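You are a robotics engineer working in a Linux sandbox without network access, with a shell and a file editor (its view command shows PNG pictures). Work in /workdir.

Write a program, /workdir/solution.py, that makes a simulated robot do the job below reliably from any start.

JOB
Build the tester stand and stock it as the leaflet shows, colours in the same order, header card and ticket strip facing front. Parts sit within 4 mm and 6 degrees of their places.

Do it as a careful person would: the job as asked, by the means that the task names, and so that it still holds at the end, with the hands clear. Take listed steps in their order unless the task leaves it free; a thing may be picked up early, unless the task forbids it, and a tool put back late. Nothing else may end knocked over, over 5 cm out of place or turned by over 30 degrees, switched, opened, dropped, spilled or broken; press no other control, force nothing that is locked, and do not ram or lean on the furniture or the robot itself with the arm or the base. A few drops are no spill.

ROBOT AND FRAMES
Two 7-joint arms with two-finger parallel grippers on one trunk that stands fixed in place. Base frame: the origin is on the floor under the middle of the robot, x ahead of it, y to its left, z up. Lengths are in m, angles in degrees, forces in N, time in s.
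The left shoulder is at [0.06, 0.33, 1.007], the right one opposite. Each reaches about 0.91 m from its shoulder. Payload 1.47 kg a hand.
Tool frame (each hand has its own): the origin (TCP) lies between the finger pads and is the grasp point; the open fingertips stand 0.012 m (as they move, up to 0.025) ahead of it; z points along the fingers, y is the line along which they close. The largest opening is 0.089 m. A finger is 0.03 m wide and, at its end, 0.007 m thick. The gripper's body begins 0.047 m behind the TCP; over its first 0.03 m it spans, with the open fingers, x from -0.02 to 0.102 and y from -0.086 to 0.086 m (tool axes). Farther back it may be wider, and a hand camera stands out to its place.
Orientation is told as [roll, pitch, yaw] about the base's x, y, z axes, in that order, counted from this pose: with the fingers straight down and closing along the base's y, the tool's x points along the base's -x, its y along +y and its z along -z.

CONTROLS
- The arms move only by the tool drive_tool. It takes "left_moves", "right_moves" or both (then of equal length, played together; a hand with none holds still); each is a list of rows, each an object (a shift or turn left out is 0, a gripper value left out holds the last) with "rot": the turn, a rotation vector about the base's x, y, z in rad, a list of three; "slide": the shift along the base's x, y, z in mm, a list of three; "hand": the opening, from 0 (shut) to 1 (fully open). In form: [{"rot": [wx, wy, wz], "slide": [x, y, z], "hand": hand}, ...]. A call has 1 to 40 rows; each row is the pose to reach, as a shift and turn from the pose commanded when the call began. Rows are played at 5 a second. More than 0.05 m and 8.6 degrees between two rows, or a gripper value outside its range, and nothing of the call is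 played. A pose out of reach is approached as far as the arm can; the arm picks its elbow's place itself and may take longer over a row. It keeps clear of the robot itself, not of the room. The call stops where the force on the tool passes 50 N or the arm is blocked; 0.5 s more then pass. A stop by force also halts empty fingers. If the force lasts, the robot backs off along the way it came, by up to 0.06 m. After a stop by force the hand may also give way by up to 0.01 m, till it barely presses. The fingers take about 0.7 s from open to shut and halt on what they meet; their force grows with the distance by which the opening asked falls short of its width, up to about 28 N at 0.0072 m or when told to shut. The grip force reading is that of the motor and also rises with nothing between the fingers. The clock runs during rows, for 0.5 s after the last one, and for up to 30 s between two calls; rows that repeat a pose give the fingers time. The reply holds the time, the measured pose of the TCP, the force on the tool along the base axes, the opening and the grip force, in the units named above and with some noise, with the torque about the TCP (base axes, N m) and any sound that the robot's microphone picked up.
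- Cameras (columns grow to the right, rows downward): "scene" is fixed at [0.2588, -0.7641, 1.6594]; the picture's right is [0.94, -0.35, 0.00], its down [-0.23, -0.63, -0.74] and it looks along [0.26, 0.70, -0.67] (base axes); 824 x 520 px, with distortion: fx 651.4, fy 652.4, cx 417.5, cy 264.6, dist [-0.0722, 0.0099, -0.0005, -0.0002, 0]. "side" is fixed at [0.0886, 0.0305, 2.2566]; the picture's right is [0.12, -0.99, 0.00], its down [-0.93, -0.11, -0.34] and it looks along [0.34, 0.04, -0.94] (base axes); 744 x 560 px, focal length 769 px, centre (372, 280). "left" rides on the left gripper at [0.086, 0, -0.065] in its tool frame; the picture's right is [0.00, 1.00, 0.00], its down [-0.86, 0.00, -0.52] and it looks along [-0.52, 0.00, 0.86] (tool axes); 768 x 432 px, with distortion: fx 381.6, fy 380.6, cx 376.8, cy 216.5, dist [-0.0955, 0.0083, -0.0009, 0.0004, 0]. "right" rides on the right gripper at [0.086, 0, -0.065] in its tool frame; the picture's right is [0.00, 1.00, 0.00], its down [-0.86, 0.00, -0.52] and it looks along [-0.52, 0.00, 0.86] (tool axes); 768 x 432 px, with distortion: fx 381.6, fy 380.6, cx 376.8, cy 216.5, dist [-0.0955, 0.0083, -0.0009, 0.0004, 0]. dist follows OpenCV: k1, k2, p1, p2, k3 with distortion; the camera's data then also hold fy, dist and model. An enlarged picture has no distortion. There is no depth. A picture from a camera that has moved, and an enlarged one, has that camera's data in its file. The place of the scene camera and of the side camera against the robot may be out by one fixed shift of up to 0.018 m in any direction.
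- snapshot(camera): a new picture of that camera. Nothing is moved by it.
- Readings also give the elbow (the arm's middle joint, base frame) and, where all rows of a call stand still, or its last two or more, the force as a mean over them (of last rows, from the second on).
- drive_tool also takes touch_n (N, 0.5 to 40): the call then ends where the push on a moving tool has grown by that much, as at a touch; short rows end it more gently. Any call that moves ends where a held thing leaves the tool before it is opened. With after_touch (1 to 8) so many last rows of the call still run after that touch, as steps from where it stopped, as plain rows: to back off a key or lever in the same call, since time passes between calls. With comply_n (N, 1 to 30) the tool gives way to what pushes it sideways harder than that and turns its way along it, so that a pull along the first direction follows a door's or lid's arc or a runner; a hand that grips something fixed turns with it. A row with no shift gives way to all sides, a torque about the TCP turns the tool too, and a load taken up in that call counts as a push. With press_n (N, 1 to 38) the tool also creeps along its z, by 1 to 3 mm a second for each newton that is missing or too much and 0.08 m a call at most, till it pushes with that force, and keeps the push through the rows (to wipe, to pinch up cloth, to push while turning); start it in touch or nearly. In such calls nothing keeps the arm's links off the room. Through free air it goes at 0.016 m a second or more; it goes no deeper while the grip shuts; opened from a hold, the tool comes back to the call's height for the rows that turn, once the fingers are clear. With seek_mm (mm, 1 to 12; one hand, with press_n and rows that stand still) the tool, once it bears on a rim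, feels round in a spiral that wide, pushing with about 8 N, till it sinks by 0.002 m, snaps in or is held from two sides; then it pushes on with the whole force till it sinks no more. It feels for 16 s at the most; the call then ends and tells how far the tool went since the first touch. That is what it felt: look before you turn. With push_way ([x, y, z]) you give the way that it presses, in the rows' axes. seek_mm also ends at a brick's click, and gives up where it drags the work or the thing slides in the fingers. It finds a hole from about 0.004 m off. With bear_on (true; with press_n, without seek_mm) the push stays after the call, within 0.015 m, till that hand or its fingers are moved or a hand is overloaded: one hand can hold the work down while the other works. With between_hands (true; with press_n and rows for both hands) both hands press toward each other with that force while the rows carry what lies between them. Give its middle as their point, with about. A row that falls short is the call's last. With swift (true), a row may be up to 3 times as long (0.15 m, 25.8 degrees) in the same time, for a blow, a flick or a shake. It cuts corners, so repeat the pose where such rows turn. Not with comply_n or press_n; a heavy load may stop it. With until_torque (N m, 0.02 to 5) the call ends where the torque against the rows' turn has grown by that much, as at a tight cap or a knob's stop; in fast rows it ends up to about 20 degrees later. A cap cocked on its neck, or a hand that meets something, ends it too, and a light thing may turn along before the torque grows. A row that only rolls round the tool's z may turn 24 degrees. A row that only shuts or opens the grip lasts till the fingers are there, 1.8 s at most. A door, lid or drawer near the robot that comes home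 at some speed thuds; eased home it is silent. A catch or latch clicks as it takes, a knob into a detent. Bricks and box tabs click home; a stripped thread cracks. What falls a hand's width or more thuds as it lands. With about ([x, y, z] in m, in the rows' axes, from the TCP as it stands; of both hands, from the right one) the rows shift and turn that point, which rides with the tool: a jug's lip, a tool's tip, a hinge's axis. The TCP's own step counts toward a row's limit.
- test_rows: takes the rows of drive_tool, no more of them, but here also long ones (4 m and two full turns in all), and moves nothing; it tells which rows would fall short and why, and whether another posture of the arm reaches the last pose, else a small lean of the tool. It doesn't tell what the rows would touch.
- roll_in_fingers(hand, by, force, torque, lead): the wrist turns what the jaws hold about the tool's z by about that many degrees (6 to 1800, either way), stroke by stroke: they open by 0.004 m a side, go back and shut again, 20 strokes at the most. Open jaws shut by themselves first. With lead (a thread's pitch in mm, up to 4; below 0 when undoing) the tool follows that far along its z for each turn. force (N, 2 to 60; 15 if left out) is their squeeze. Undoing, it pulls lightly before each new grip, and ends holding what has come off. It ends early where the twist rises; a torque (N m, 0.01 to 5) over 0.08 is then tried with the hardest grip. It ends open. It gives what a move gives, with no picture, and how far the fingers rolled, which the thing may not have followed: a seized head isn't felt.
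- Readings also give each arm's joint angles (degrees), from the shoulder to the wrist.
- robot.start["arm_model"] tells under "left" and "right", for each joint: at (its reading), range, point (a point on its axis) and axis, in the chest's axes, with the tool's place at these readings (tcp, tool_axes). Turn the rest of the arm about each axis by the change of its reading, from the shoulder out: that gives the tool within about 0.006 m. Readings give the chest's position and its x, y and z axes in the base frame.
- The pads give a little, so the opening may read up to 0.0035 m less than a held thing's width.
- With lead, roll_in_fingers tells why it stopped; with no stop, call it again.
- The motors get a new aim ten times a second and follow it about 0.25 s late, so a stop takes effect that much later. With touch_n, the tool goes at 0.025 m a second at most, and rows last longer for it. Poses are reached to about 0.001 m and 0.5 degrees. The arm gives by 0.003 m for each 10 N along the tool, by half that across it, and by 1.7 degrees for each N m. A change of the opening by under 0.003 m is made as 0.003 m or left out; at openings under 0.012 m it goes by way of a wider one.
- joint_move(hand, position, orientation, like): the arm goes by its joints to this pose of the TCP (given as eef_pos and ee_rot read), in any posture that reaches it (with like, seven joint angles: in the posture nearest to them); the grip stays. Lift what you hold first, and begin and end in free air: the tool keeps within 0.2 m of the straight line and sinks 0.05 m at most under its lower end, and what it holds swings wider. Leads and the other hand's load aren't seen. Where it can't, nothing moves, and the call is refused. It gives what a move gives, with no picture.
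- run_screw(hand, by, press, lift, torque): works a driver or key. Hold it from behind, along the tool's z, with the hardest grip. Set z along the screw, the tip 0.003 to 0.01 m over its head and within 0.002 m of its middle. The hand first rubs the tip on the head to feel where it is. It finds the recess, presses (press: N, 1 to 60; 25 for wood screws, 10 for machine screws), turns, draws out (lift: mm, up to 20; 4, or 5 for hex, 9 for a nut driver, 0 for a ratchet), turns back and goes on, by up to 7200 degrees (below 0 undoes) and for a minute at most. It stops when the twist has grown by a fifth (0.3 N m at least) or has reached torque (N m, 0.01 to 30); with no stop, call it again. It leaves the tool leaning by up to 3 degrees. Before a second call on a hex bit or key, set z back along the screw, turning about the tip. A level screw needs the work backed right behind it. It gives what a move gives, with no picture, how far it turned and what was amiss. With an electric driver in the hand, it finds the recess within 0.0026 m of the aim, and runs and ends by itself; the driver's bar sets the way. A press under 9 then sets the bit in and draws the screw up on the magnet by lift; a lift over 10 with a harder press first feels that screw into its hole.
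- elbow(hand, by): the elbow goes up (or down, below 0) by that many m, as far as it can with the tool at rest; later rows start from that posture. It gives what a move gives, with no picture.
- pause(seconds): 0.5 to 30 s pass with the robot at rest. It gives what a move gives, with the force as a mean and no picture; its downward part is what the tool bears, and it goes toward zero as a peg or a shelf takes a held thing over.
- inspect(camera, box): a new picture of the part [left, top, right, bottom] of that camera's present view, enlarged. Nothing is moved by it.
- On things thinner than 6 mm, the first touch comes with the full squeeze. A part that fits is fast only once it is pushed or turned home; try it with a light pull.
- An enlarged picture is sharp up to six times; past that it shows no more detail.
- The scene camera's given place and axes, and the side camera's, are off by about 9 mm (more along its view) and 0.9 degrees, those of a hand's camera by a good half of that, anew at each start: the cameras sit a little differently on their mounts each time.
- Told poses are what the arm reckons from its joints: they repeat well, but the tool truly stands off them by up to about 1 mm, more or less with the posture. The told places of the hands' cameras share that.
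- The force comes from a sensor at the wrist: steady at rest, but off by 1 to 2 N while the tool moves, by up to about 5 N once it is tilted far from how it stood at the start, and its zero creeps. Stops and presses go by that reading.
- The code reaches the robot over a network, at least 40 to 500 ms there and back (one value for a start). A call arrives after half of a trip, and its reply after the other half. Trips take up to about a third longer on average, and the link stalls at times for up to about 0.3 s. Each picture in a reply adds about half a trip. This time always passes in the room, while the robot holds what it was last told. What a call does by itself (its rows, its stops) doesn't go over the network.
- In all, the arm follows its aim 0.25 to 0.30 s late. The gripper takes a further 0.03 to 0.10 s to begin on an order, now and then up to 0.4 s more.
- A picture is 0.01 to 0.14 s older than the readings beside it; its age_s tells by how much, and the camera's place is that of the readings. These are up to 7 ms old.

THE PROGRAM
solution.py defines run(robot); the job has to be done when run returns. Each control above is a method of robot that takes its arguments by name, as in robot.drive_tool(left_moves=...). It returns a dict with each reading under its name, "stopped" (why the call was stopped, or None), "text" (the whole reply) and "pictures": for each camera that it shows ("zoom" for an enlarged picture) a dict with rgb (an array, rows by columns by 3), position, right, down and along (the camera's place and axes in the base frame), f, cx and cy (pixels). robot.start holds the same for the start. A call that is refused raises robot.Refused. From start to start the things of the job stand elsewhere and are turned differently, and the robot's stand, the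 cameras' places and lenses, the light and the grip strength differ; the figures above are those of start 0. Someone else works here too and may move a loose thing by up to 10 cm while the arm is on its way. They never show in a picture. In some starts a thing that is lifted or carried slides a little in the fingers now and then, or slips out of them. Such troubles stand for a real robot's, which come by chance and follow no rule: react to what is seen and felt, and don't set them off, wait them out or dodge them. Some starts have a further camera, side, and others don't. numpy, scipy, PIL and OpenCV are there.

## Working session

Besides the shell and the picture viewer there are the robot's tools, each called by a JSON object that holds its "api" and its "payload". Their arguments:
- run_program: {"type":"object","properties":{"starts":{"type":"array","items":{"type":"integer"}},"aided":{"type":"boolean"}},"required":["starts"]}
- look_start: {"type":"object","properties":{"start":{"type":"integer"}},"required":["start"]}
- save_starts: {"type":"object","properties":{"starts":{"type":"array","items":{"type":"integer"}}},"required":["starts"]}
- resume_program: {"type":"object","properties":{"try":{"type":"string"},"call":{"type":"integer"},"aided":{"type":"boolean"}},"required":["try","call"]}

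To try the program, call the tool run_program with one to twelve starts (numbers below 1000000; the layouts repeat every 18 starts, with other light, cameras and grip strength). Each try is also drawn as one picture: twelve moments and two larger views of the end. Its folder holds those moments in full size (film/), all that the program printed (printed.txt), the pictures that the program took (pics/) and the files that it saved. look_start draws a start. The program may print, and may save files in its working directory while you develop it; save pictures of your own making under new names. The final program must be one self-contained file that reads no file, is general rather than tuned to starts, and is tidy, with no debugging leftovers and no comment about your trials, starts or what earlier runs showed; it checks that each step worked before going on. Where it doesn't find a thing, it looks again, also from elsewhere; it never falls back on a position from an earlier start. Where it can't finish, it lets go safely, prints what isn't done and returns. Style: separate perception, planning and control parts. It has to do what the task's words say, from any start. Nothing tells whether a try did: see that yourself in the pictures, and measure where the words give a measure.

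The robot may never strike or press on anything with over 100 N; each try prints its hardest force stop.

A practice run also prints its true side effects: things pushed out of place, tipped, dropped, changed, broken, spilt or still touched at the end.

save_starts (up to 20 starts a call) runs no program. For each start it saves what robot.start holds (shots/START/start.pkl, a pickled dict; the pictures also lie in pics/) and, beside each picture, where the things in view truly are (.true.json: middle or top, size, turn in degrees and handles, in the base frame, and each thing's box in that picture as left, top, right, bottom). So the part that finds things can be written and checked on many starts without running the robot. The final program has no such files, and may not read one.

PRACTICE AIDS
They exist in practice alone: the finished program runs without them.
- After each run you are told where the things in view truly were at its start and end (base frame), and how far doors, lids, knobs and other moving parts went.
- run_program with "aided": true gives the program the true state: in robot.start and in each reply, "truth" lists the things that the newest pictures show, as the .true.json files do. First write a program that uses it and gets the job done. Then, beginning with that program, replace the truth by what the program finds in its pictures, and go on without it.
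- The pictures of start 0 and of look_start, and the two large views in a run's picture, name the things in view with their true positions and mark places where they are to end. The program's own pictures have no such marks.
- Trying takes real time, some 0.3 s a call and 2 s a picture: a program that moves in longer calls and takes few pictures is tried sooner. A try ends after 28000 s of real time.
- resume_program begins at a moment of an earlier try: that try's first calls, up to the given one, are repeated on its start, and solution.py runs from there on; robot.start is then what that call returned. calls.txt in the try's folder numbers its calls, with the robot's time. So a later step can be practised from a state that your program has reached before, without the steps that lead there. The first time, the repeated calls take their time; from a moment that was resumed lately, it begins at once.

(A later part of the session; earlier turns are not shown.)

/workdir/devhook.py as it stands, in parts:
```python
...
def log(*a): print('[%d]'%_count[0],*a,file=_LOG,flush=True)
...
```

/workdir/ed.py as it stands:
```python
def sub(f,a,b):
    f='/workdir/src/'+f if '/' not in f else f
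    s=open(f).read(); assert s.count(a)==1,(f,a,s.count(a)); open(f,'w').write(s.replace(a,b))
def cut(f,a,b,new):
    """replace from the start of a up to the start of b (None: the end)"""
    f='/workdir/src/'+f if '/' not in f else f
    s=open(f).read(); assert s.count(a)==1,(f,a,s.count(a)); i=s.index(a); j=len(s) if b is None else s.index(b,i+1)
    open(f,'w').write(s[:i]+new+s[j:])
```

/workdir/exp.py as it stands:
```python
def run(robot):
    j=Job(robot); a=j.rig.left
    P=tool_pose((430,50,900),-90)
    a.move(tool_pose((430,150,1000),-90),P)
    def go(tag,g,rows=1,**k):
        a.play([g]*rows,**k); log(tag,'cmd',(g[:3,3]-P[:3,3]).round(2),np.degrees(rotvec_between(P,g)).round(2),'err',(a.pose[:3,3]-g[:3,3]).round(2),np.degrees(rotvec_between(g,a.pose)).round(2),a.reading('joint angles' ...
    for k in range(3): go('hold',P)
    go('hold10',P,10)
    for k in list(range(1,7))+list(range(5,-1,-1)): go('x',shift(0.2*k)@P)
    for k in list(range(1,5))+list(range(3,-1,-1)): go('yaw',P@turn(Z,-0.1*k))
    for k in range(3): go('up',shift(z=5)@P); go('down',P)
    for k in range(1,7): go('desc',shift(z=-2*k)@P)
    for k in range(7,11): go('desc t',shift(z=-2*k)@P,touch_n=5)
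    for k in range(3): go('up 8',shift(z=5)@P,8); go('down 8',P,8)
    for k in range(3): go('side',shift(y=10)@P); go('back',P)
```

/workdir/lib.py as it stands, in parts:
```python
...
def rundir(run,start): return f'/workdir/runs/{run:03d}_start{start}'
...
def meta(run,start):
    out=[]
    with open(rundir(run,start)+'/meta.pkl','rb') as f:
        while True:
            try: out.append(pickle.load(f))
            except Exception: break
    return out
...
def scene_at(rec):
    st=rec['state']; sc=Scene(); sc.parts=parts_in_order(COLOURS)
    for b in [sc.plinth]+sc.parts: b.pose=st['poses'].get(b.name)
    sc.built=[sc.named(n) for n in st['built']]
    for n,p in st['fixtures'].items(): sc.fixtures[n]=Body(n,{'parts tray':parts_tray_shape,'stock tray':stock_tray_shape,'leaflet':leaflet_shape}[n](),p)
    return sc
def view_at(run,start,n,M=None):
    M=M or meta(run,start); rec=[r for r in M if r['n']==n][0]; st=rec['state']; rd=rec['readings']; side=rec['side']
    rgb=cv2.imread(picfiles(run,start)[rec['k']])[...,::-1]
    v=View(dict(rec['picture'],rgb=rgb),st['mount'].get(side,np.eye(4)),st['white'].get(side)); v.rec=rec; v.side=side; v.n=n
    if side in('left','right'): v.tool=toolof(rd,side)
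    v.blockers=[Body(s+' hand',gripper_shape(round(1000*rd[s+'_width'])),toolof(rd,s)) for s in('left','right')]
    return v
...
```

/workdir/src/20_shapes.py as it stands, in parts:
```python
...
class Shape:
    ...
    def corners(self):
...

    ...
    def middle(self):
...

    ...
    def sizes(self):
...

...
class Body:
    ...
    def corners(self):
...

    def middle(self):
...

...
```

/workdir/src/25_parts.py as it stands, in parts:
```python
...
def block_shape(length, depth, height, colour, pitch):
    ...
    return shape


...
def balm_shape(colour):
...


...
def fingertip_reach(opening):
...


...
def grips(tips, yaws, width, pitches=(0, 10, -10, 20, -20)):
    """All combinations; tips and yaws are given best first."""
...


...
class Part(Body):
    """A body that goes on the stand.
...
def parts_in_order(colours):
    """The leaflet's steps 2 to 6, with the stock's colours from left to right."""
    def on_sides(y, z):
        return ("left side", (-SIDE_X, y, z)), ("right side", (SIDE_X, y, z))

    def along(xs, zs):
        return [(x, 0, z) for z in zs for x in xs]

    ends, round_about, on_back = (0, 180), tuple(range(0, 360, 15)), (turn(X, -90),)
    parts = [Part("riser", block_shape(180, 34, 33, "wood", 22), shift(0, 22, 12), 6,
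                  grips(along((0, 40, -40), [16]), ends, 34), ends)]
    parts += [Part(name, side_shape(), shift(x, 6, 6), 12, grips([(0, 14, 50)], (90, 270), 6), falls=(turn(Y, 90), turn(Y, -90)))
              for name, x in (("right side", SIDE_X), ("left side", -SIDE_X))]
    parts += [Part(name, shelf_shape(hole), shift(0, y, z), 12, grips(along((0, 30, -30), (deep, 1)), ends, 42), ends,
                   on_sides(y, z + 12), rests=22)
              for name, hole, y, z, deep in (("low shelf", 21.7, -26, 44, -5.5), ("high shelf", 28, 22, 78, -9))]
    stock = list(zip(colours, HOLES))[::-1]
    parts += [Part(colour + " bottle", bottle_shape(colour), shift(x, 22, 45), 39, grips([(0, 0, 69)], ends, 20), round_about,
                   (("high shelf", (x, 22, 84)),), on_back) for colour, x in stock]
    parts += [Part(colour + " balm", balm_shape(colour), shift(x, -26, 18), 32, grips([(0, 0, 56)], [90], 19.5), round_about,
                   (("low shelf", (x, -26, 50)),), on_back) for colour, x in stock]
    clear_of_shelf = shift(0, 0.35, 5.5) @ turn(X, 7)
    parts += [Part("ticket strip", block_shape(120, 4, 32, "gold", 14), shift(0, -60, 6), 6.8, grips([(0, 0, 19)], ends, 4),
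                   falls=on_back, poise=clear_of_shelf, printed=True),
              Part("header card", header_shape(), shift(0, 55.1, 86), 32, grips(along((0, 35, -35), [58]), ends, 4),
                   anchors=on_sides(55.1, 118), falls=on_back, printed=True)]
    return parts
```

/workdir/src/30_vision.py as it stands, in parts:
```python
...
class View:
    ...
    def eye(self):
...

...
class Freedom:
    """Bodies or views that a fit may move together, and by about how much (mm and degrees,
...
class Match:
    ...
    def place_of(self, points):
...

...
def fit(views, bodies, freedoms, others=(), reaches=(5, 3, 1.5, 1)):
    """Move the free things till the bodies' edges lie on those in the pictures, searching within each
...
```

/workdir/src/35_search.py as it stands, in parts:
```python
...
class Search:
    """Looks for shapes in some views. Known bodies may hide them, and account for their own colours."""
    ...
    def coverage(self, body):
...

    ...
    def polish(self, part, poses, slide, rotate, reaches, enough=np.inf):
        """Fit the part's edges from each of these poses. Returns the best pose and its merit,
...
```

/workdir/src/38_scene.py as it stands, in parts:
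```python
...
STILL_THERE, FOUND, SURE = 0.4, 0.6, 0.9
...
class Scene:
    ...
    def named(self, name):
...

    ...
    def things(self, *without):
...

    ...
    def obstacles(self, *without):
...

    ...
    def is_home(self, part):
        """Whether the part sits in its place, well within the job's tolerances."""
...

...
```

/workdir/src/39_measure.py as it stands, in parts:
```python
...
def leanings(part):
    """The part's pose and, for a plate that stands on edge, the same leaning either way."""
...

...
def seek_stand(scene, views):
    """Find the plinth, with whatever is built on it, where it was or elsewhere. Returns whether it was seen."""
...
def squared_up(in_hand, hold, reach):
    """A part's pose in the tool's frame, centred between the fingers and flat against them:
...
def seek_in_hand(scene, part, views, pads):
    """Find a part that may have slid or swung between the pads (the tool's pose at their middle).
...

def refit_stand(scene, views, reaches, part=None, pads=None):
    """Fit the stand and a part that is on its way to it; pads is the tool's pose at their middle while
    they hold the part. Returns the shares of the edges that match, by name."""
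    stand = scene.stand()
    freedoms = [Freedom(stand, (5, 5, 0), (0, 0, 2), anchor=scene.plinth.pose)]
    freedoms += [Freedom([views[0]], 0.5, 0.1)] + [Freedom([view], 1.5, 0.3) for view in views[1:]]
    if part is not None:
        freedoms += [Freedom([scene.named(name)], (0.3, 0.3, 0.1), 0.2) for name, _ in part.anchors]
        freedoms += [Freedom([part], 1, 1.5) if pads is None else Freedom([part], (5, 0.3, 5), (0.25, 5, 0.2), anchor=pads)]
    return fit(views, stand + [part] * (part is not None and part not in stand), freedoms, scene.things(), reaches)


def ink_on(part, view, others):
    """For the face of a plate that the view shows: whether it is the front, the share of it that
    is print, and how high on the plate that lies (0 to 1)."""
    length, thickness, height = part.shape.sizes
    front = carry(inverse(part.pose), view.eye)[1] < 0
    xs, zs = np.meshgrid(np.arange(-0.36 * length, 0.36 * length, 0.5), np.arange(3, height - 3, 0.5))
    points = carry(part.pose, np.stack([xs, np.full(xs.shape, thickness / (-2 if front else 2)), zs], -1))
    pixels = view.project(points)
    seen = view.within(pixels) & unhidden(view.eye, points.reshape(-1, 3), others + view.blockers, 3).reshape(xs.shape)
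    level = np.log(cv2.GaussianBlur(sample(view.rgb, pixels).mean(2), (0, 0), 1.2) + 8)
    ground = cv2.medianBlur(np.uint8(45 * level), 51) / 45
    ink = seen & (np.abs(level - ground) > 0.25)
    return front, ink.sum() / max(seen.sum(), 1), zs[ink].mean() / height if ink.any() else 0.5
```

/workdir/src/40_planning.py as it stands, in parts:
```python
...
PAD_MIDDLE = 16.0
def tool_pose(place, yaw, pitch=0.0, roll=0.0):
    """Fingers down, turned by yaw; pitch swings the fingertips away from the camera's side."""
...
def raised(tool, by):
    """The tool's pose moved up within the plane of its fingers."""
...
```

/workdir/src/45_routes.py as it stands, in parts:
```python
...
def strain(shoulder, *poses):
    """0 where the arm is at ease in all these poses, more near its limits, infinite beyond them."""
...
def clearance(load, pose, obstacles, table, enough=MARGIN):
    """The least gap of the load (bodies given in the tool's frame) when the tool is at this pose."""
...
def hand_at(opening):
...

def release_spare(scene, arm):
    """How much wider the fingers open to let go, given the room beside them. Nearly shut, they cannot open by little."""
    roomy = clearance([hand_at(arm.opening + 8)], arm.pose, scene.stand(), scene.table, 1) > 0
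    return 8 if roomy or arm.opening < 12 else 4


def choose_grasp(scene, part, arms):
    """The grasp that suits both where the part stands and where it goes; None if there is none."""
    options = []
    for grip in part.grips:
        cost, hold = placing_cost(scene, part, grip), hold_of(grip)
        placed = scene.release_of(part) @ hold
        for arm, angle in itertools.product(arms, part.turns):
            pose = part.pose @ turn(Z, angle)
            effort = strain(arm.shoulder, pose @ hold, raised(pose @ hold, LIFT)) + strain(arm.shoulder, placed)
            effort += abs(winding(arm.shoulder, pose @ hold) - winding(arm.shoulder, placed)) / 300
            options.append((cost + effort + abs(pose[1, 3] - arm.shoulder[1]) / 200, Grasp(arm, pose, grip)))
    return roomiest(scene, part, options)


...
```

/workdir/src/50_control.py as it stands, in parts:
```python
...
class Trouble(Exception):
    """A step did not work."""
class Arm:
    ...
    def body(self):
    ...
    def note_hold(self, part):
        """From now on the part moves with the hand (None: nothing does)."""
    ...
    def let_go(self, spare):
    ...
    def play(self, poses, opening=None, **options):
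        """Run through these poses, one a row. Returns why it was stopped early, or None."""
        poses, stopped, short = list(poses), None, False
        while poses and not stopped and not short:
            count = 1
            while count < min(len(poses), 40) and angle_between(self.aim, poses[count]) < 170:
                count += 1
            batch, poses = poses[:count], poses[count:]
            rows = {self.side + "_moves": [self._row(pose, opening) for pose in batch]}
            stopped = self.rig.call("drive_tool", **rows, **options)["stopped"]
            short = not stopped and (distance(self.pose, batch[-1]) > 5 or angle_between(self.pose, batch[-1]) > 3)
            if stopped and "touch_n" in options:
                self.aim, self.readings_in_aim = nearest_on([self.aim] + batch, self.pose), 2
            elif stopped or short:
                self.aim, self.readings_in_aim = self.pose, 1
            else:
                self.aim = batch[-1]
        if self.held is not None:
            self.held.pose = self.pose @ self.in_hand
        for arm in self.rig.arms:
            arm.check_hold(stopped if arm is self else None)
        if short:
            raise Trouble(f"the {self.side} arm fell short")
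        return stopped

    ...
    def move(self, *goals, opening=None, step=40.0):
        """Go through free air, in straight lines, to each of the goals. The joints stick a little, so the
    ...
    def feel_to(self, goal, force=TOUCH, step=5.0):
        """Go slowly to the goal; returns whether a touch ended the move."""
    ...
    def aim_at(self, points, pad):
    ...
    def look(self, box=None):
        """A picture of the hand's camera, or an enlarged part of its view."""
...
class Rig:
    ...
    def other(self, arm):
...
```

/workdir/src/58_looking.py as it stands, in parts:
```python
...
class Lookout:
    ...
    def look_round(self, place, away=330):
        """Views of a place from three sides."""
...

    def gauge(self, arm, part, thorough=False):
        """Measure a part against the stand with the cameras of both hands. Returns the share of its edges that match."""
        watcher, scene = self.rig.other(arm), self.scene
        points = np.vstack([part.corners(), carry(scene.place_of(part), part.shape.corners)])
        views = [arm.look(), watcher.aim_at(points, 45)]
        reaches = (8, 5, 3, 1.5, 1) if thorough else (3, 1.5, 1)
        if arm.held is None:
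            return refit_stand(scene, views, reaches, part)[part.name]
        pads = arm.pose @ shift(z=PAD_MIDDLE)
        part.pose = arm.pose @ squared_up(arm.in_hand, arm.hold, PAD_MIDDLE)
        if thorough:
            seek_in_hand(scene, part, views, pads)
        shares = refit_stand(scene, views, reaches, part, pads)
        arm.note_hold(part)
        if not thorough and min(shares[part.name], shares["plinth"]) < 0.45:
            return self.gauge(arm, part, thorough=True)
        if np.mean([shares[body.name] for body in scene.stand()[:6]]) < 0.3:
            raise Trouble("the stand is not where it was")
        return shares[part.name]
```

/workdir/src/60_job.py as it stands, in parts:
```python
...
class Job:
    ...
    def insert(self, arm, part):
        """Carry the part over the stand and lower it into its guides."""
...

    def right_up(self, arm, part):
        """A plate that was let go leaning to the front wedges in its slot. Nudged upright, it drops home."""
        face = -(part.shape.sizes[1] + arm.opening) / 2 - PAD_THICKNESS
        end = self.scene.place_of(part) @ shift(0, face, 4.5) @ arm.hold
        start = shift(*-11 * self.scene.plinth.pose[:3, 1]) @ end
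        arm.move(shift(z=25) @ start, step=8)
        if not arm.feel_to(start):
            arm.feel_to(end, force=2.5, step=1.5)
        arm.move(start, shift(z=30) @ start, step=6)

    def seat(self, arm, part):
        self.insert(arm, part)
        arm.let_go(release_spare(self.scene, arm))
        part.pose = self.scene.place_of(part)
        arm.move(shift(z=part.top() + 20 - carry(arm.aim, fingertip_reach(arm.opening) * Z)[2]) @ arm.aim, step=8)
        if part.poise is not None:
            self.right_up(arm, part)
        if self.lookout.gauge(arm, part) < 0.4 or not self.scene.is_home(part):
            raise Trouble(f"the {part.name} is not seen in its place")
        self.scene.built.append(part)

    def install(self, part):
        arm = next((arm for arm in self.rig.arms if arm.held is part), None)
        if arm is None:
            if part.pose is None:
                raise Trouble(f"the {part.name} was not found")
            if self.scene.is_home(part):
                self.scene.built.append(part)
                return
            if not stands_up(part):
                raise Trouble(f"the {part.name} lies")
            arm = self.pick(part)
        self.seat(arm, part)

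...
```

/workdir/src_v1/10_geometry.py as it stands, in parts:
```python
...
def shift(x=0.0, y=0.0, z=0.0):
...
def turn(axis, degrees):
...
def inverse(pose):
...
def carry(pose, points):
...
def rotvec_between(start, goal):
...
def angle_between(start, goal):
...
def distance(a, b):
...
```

```bash
cd /workdir && python3 - <<'EOF'
from ed import *
cut('25_parts.py','    parts += [Part(colour + " balm"','              Part("header card"','''    clear_of_neighbour, clear_of_shelf = shift(z=5), shift(0, 0.5, 5.5) @ turn(X, 9)
    parts += [Part(colour + " balm", balm_shape(colour), shift(x, -26, 18), 27, grips([(0, 0, 51)], [90], 19.5), round_about,
                   (("low shelf", (x, -26, 50)),), on_back, poise=clear_of_neighbour) for colour, x in stock]
    parts += [Part("ticket strip", block_shape(120, 4, 32, "gold", 14), shift(0, -60, 6), 6.8, grips([(0, 0, 18)], ends, 4),
                   falls=on_back, poise=clear_of_shelf, printed=True),
''')
cut('45_routes.py','def release_spare(','def choose_grasp(','''def release_spare(scene, arm):
    """How much wider the fingers open to let go, given the room beside them."""
    return 8 if clearance([hand_at(arm.opening + 8)], arm.pose, scene.stand(), scene.table, 1) > 0 else 4


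def righting_poses(scene, part, arm):
    """The poses between which the shut fingertips draw the top edge of a leaning plate to its place.
    The hand keeps to the front, clear of the shelf."""
    place, top = scene.place_of(part), part.shape.sizes[2] * Z
    _, lean, height = carry(inverse(place) @ part.pose, top)
    options = [[place @ shift(0, y - 4, height) @ turn(X, 9) @ tool_pose((0, 0, fingertip_reach(0)), yaw) for y in (lean, 0)]
               for yaw in (0, 180)]
    return min(options, key=lambda poses: strain(arm.shoulder, *poses))


''')
sub('50_control.py','''            short = not stopped and (distance(self.pose, batch[-1]) > 5 or angle_between(self.pose, batch[-1]) > 3)
''','''            pressed = "press_n" in options
            short = not (stopped or pressed) and (distance(self.pose, batch[-1]) > 5 or angle_between(self.pose, batch[-1]) > 3)
''')
sub('50_control.py','elif stopped or short:','elif stopped or short or pressed:')
cut('60_job.py','    def right_up(','    def install(','''    def right_up(self, arm, part):
        """A plate that leans in its slot is drawn upright by its top edge, under a light push."""
        start, end = righting_poses(self.scene, part, arm)
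        arm.move(raised(start, 25), opening=0, step=10)
        if arm.feel_to(raised(start, 8)) or not arm.feel_to(raised(start, -5), force=3, step=1.0):
            raise Trouble(f"the top of the {part.name} was not felt")
        way = end[:3, 3] - start[:3, 3]
        arm.play([shift(*share * way) @ arm.aim for share in np.clip(np.linspace(-0.3, 1.2, 16), 0, 1)], press_n=3)
        arm.move(raised(arm.aim, 30), step=6)

    def seat(self, arm, part):
        scene = self.scene
        self.insert(arm, part)
        arm.let_go(release_spare(scene, arm))
        part.pose = scene.place_of(part)
        arm.move(raised(arm.aim, part.top() + 20 - carry(arm.aim, fingertip_reach(arm.opening) * Z)[2]), step=8)
        for attempt in range(4):
            if not self.lookout.check_seat(arm, part):
                break
            if scene.is_home(part):
                scene.built.append(part)
                return
            if part.name != "ticket strip" or attempt == 3:
                break
            self.right_up(arm, part)
        raise Trouble(f"the {part.name} is not seen in its place")

''')
cut('58_looking.py','    def gauge(',None,'''    def views_on(self, arm, part):
        """What the cameras of both hands see of a part and its place."""
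        points = np.vstack([part.corners(), carry(self.scene.place_of(part), part.shape.corners)])
        return [arm.look(), self.rig.other(arm).aim_at(points, 45)]

    def gauge(self, arm, part, thorough=False):
        """Measure the part in the hand against the stand."""
        scene, views, pads = self.scene, self.views_on(arm, part), arm.pose @ shift(z=PAD_MIDDLE)
        part.pose = arm.pose @ squared_up(arm.in_hand, arm.hold, PAD_MIDDLE)
        if thorough:
            seek_in_hand(scene, part, views, pads)
        shares = refit_stand(scene, views, (8, 5, 3, 1.5, 1) if thorough else (3, 1.5, 1), part, pads)
        arm.note_hold(part)
        on_stand = np.mean([shares[body.name] for body in scene.stand()[:6]])
        if not thorough and min(shares[part.name], on_stand) < 0.45:
            self.gauge(arm, part, thorough=True)
        elif on_stand < 0.3:
            raise Trouble("the stand is not where it was")

    def check_seat(self, arm, part):
        """Measure a part that was let go on the stand. Returns whether it was seen there."""
        scene, views = self.scene, self.views_on(arm, part)
        refit_stand(scene, views, (4, 2, 1))
        part.pose = scene.place_of(part)
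        return settled(scene, part, views)

    def faults(self):
        """Look over the stand; returns the parts on it that are not seen in their places."""
        scene = self.scene
        views = self.look_round(carry(scene.plinth.pose, (0, -10, 60)))
        if not views or not seek_stand(scene, views):
            raise Trouble("the stand could not be looked over")
        shown = [part for part in scene.built if Search(views, scene.obstacles(part)).coverage(part) > 0.5]
        return [part for part in shown if not (settled(scene, part, views) and scene.is_home(part))]
''')
cut('39_measure.py','def refit_stand(','def ink_on(','''def refit_stand(scene, views, reaches, part=None, pads=None):
    """Fit the stand and a part that is carried to it; pads is the tool's pose at their middle.
    Returns the shares of the edges that match, by name."""
    stand = scene.stand()
    freedoms = [Freedom(stand, (5, 5, 0), (0, 0, 2), anchor=scene.plinth.pose)]
    freedoms += [Freedom([views[0]], 0.5, 0.1)] + [Freedom([view], 1.5, 0.3) for view in views[1:]]
    if part is not None:
        freedoms += [Freedom([scene.named(name)], (0.3, 0.3, 0.1), 0.2) for name, _ in part.anchors]
        freedoms += [Freedom([part], (5, 0.3, 5), (0.25, 5, 0.2), anchor=pads)]
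    return fit(views, stand + [part] * (part is not None), freedoms, scene.things(), reaches)


def settled(scene, part, views):
    """Fit a part that rests in its guides. Returns whether it was seen there."""
    pose, merit = Search(views, scene.obstacles(part)).polish(part, leanings(part), 1, 1.5, (3, 1.5, 1))
    if merit > FOUND:
        part.pose = pose
    return merit > FOUND


''')
EOF
cat > t19.py <<'EOF'
from lib import *
import re
# merits of the check after letting go, on recorded pictures
def T(rec,key,b):
    c=[t for t in rec['truth'] if key in t['name']]
    if not c: return ''
    t=min(c,key=lambda t:np.linalg.norm(1000*np.array(t['centre'])-b.middle())); return '%s t%s'%((b.middle()-1000*np.array(t['centre'])).round(1),t['tilt'])
TN={'left side':'stand side','right side':'stand side','low shelf':'small-hole','high shelf':'large-hole','ticket strip':'strip','header card':'header'}
res={}
for run,st in [(20,s) for s in (2,5,9,11,14)]+[(19,3),(19,5)]:
    M=meta(run,st)
    for l in open(rundir(run,st)+'/log.txt'):
        m=re.match(r'\[(\d+)\]   gauge (.*) off .*share (\S+)  ds',l)
        if not m or (run==19 and 'card' not in l and 'strip' not in l): continue
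        n=int(m[1]); V=[view_at(run,st,k,M) for k in (n-1,n)]; sc=scene_at(V[0].rec); part=sc.named(m[2])
        refit_stand(sc,V,(4,2,1)); part.pose=sc.place_of(part)
        pose,merit=Search(V,sc.obstacles(part)).polish(part,leanings(part),1,1.5,(3,1.5,1)); part.pose=pose
        res.setdefault(m[2].split()[-1],[]).append(round(float(merit),2))
        if 'strip' in l or 'card' in l or not sc.is_home(part):
            off=inverse(sc.place_of(part))@pose
            print(run,st,m[2],'m%.2f'%merit,off[:3,3].round(1),np.degrees(rotvec_between(np.eye(4),off)).round(1),sc.is_home(part),T(V[1].rec,TN.get(m[2],m[2].split()[0]),part))
for k,v in res.items(): print(k,sorted(v))
EOF
python3 t19.py
```

```text
20 2 ticket strip m1.20 [ 0.1 -0.9  2.4] [-9.1  0.2 -0.2] False [-1.7 -0.2  0.5] t8
20 5 ticket strip m1.07 [ 0.5 -1.   1.2] [-8.4  0.3  0.1] False [ 1.5 -1.6 -0.7] t8
20 5 header card m1.13 [0.4 0.4 0.5] [ 0.2 -0.2 -0. ] True [-0.5  0.6  0.7] t0
20 9 ticket strip m1.18 [ 0.1 -0.9 -1.4] [-7.9  0.8  0.4] False [ 1.6 -1.8 -3.3] t8
20 11 ticket strip m1.25 [ 0.4 -1.1  1.7] [-8.8 -0.2  0.2] False [-1.6 -0.2 -0.4] t8
20 11 header card m1.05 [0.7 0.  0. ] [-0.1 -0.4  0.1] True [-0.9 -0.2  0.1] t0
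20 14 ticket strip m1.24 [ 0.1 -1.5  2.3] [-7.3  0.2  0.2] False [ 0.1 -1.5 -0.9] t8
20 14 header card m1.08 [-0.6  0.1  0. ] [-0.1 -0.1 -0.1] True [-0.  -0.7 -1. ] t0
19 3 ticket strip m1.10 [ 0.1 -0.3  3. ] [-5.   0.5 -0. ] False [0.4 0.3 1.7] t4
19 3 header card m0.63 [0.6 0.2 0.3] [ 0.2 -1.6 -0.4] True [ 1.4 23.2 23.1] t26
19 5 ticket strip m1.14 [-0.4  0.5  2. ] [-0.2  0.1 -0. ] True [-0.4  0.7  0.2] t0
19 5 header card m0.65 [0.7 0.1 0.5] [-0.1 -1.8 -0.4] True [ 0.1 22.  22.6] t26
riser [1.2, 1.28, 1.31, 1.32, 1.34]
side [1.04, 1.06, 1.09, 1.1, 1.12, 1.12, 1.12, 1.12, 1.15, 1.15]
shelf [0.9, 0.91, 0.93, 0.97, 1.01, 1.03, 1.03, 1.05, 1.15, 1.16]
bottle [0.63, 0.68, 0.69, 0.7, 0.7, 0.72, 0.72, 0.73, 0.73, 0.73, 0.75, 0.76, 0.76, 0.76, 0.76, 0.76, 0.77, 0.78, 0.78, 0.78, 0.88, 0.91, 0.93, 0.94, 0.96]
balm [0.54, 0.54, 0.69, 0.72, 0.72, 0.73, 0.74, 0.86, 0.87, 0.88, 0.92, 0.93, 0.94, 0.94, 0.94, 0.95, 0.97, 0.97, 0.99, 0.99, 1.05, 1.07, 1.08, 1.11, 1.21]
strip [1.07, 1.1, 1.14, 1.18, 1.2, 1.24, 1.25]
card [0.63, 0.65, 1.05, 1.08, 1.13]
```

```bash
cd /workdir && ls && wc -l src/* && cat build.sh && cat devhook.py
```

```text
__pycache__
build.sh
cols.pkl
dev.py
devhook.py
ed.py
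exp.py
lib.py
meas.py
montage.py
mount13L.pkl
mount13R.pkl
o1.txt
o2.txt
pics
rect.py
runs
shots
slides.py
solution.py
src
src_v1
start0
t1.py
t10.py
t11.py
t12.py
t13.py
t14.py
t15.py
t16.py
t17.py
t18.py
t19.py
t2.py
t3.py
t4.py
t5.py
t6.py
t7.py
t8.py
t9.py
tail.sh
track.py
view
     9 src/00_head.py
    90 src/10_geometry.py
   217 src/20_shapes.py
   215 src/25_parts.py
   249 src/30_vision.py
   159 src/35_search.py
    27 src/37_leaflet.py
   104 src/38_scene.py
   142 src/39_measure.py
    87 src/40_planning.py
   205 src/45_routes.py
   160 src/50_control.py
    59 src/55_moving.py
   188 src/58_looking.py
   270 src/60_job.py
  2181 total
#!/bin/bash
# build.sh            -> final solution.py ; build.sh exp.py -> development build with that file appended
cd /workdir
if [ -z "$1" ]; then cat src/*.py > solution.py; elif [ "$1" = dev ]; then cat src/*.py devhook.py > solution.py; else cat src/*.py devhook.py "$@" > solution.py; fi
python3 -c "import ast;ast.parse(open('solution.py').read())" && wc -l solution.py
# appended to development builds only
import pickle as _pk, os as _os, time as _tm, traceback as _tb
_LOG=open('log.txt','w'); _RAW=open('raw.txt','w'); _META=open('meta.pkl','wb')
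def log(*a): print('[%d]'%_count[0],*a,file=_LOG,flush=True)
np.set_printoptions(precision=2,suppress=True,linewidth=170)
def keep(name,obj): _pk.dump(obj,open(name+'.pkl','wb'))
_call=Rig.call; _count=[0]; _job=[None]; _truth={}; _npic=[0]
def _state():
    j=_job[0]
    if j is None: return None
    s=j.scene
    return dict(poses={b.name:b.pose for b in [s.plinth]+s.parts},built=[p.name for p in s.built],fixtures={n:b.pose for n,b in s.fixtures.items()},
                held={a.side:a.held and a.held.name for a in j.rig.arms},in_hand={a.side:a.in_hand for a in j.rig.arms},white={a.side:a.white for a in j.rig.arms},
                mount={a.side:a.mount for a in j.rig.arms},aim={a.side:a.aim for a in j.rig.arms})
def _logged(self,control,**kw):
    before=_state()
    r=_call(self,control,**kw); _count[0]+=1
    if control not in('snapshot','inspect'):
        print('#',_count[0],control,{k:(len(v),v[-1]) if k.endswith('moves') else v for k,v in kw.items()},file=_RAW); print(r['text'].split('truth')[0][:1500],file=_RAW,flush=True)
        extra=[l for l in r['text'].split('truth')[0].split('\n') if l and not l.startswith(('t:','left_','right_','chest','left joints','right joints','stopped in row')) or l.startswith('stopped in row') and 'as much as was asked' not in l]
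        if extra: log('   >>',' | '.join(extra)[:260])
    T=r.get('truth') or []
    if isinstance(T,dict): T=T.get('things',[])
    rec=dict(n=_count[0],control=control,state=before,readings={k:v for k,v in self.readings.items() if k not in('pictures','text','arm_model','truth')},truth=T)
    if r.get('pictures'):
        _truth['now']=T; rec['k']=_npic[0]; _npic[0]+=1; rec['side']=kw['camera']
        rec['picture']={k:v for k,v in next(iter(r['pictures'].values())).items() if k!='rgb'}
    _pk.dump(rec,_META); _META.flush()
    return r
Rig.call=_logged
_init=Job.__init__
def _init2(self,robot): _init(self,robot); _job[0]=self
Job.__init__=_init2
_TN={'plinth':'plinth','riser':'riser','left side':'stand side','right side':'stand side','low shelf':'small-hole','high shelf':'large-hole','ticket strip':'strip','header card':'header'}
def vs_truth(b):
    key=_TN.get(b.name) or b.name.replace(' bottle',' tester').replace(' balm',' lip')
    c=[t for t in _truth.get('now',[]) if key in t['name']]
    if not c or b.pose is None: return ''
    t=min(c,key=lambda t:np.linalg.norm(1000*np.array(t['centre'])-b.middle()))
    return 'T[%.1f %.1f %.1f] t%s'%(*(b.middle()-1000*np.array(t['centre'])),t['tilt'])
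def wrap_method(cls,name,before=None,after=None):
    f=getattr(cls,name)
    def g(self,*a,**k):
        if before: before(self,*a,**k)
        r=f(self,*a,**k)
        if after: after(self,r,*a,**k)
        return r
    setattr(cls,name,g)
def six(p): return '[%.1f %.1f %.1f|%.1f %.1f %.1f]'%(*p[:3,3],*np.degrees(Rotation.from_matrix(p[:3,:3]).as_rotvec()))
_last={}
def _gauged(L,share,arm,part,*a,**k):
    s=L.scene; ih=''
    if arm.held: ih='dh '+six(inverse(_last['ih'])@arm.in_hand)
    log('  gauge'+'*'*bool(k.get('thorough')),part.name,'off',six(inverse(s.place_of(part))@part.pose),'share %.2f/%.2f'%(share,_last['sh']['plinth']),ih,'ds %.1f'%distance(_last['pl'],s.plinth.pose),vs_truth(part),'w%.1f'%arm.opening)
def _pre(L,arm,*a,**k): _last['ih']=arm.in_hand; _last['pl']=L.scene.plinth.pose
wrap_method(Lookout,'gauge',_pre,_gauged)
wrap_method(Job,'pick',lambda j,p,*a,**k:log('PICK',p.name,None if p.pose is None else p.pose[:3,3].round(1),'t',j.rig.readings['t']))
wrap_method(Job,'seat',lambda j,a,p,*r,**k:log('SEAT',p.name,a.side,'w%.1f'%a.opening,'hand',six(a.in_hand)))
wrap_method(Job,'recover',lambda j,s,n:log('RECOVER',s and s.name,n))
wrap_method(Job,'set_down',lambda j,a:log('SETDOWN',a.held.name))
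wrap_method(Lookout,'revise',lambda L,p:log('  revise',np.round(p)))
wrap_method(Lookout,'search_table',lambda L:log('  search_table',[p.name for p in L.scene.lost()]))
wrap_method(Lookout,'calibrate',None,lambda j,r,*a,**k:log('calibrated',[six(a.mount) for a in j.rig.arms],'table %.2f'%j.scene.table))
wrap_method(Lookout,'survey',None,lambda j,r:log('survey',[(p.name,None) for p in j.scene.parts if p.pose is None]))
wrap_method(Arm,'feel_to',None,lambda a,r,g,*x,**k:r and log('  touch',a.side,'short by',(a.pose[:3,3]-g[:3,3]).round(2),a.reading('wrist_force')))
wrap_method(Job,'line_up',None,lambda j,r,a,p:log('  lined',six(inverse(j.scene.place_of(p))@p.pose)))
wrap_method(Search,'polish',None,lambda s,r,*a,**k:_last.__setitem__('merit',r[1]))
wrap_method(Search,'find',None,lambda s,r,p,st,lv,*a,**k:_last.setdefault('finds',[]).append('%.2f'%r[1]))
def wrap_function(name,after,before=None):
    f=globals()[name]
    def g(*a,**k):
        b=before(*a,**k) if before else None
        r=f(*a,**k); after(r,b,*a,**k); return r
    globals()[name]=g
wrap_function('confirm',lambda r,old,s,p,v,*a,**k:(len(v)==1 or not r) and log('  confirm',p.name,r,'m%.2f'%_last['merit'],six(inverse(old)@p.pose),vs_truth(p)),lambda s,p,*a,**k:p.pose)
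wrap_function('seek',lambda r,b,s,p,se,ar,fallen:(fallen or p.pose is None) and log('  seek',p.name,_last['finds'],None if p.pose is None else '%s tilt %.0f yaw %.0f'%(p.middle().round(),tilt_of(p.pose),yaw_of(p.pose)),vs_truth(p)),lambda *a:_last.__setitem__('finds',[]))
wrap_function('seek_stand',lambda r,old,s,v:log('  stand',r,six(inverse(old)@s.plinth.pose),vs_truth(s.plinth)),lambda s,v:s.plinth.pose)
wrap_function('refit_stand',lambda r,b,*a,**k:_last.__setitem__('sh',r))
wrap_function('ink_on',lambda r,b,p,*a:log('  ink',p.name,r))
_Tinit=Trouble.__init__
def _T2(self,*a): _Tinit(self,*a); log('!! TROUBLE',*a)
Trouble.__init__=_T2
_run=run
def run(robot):
    try: _run(robot); log('END t',_job[0].rig.readings['t'],'cpu %.0f'%_tm.process_time())
    except Exception: log('CRASH',_tb.format_exc())
```

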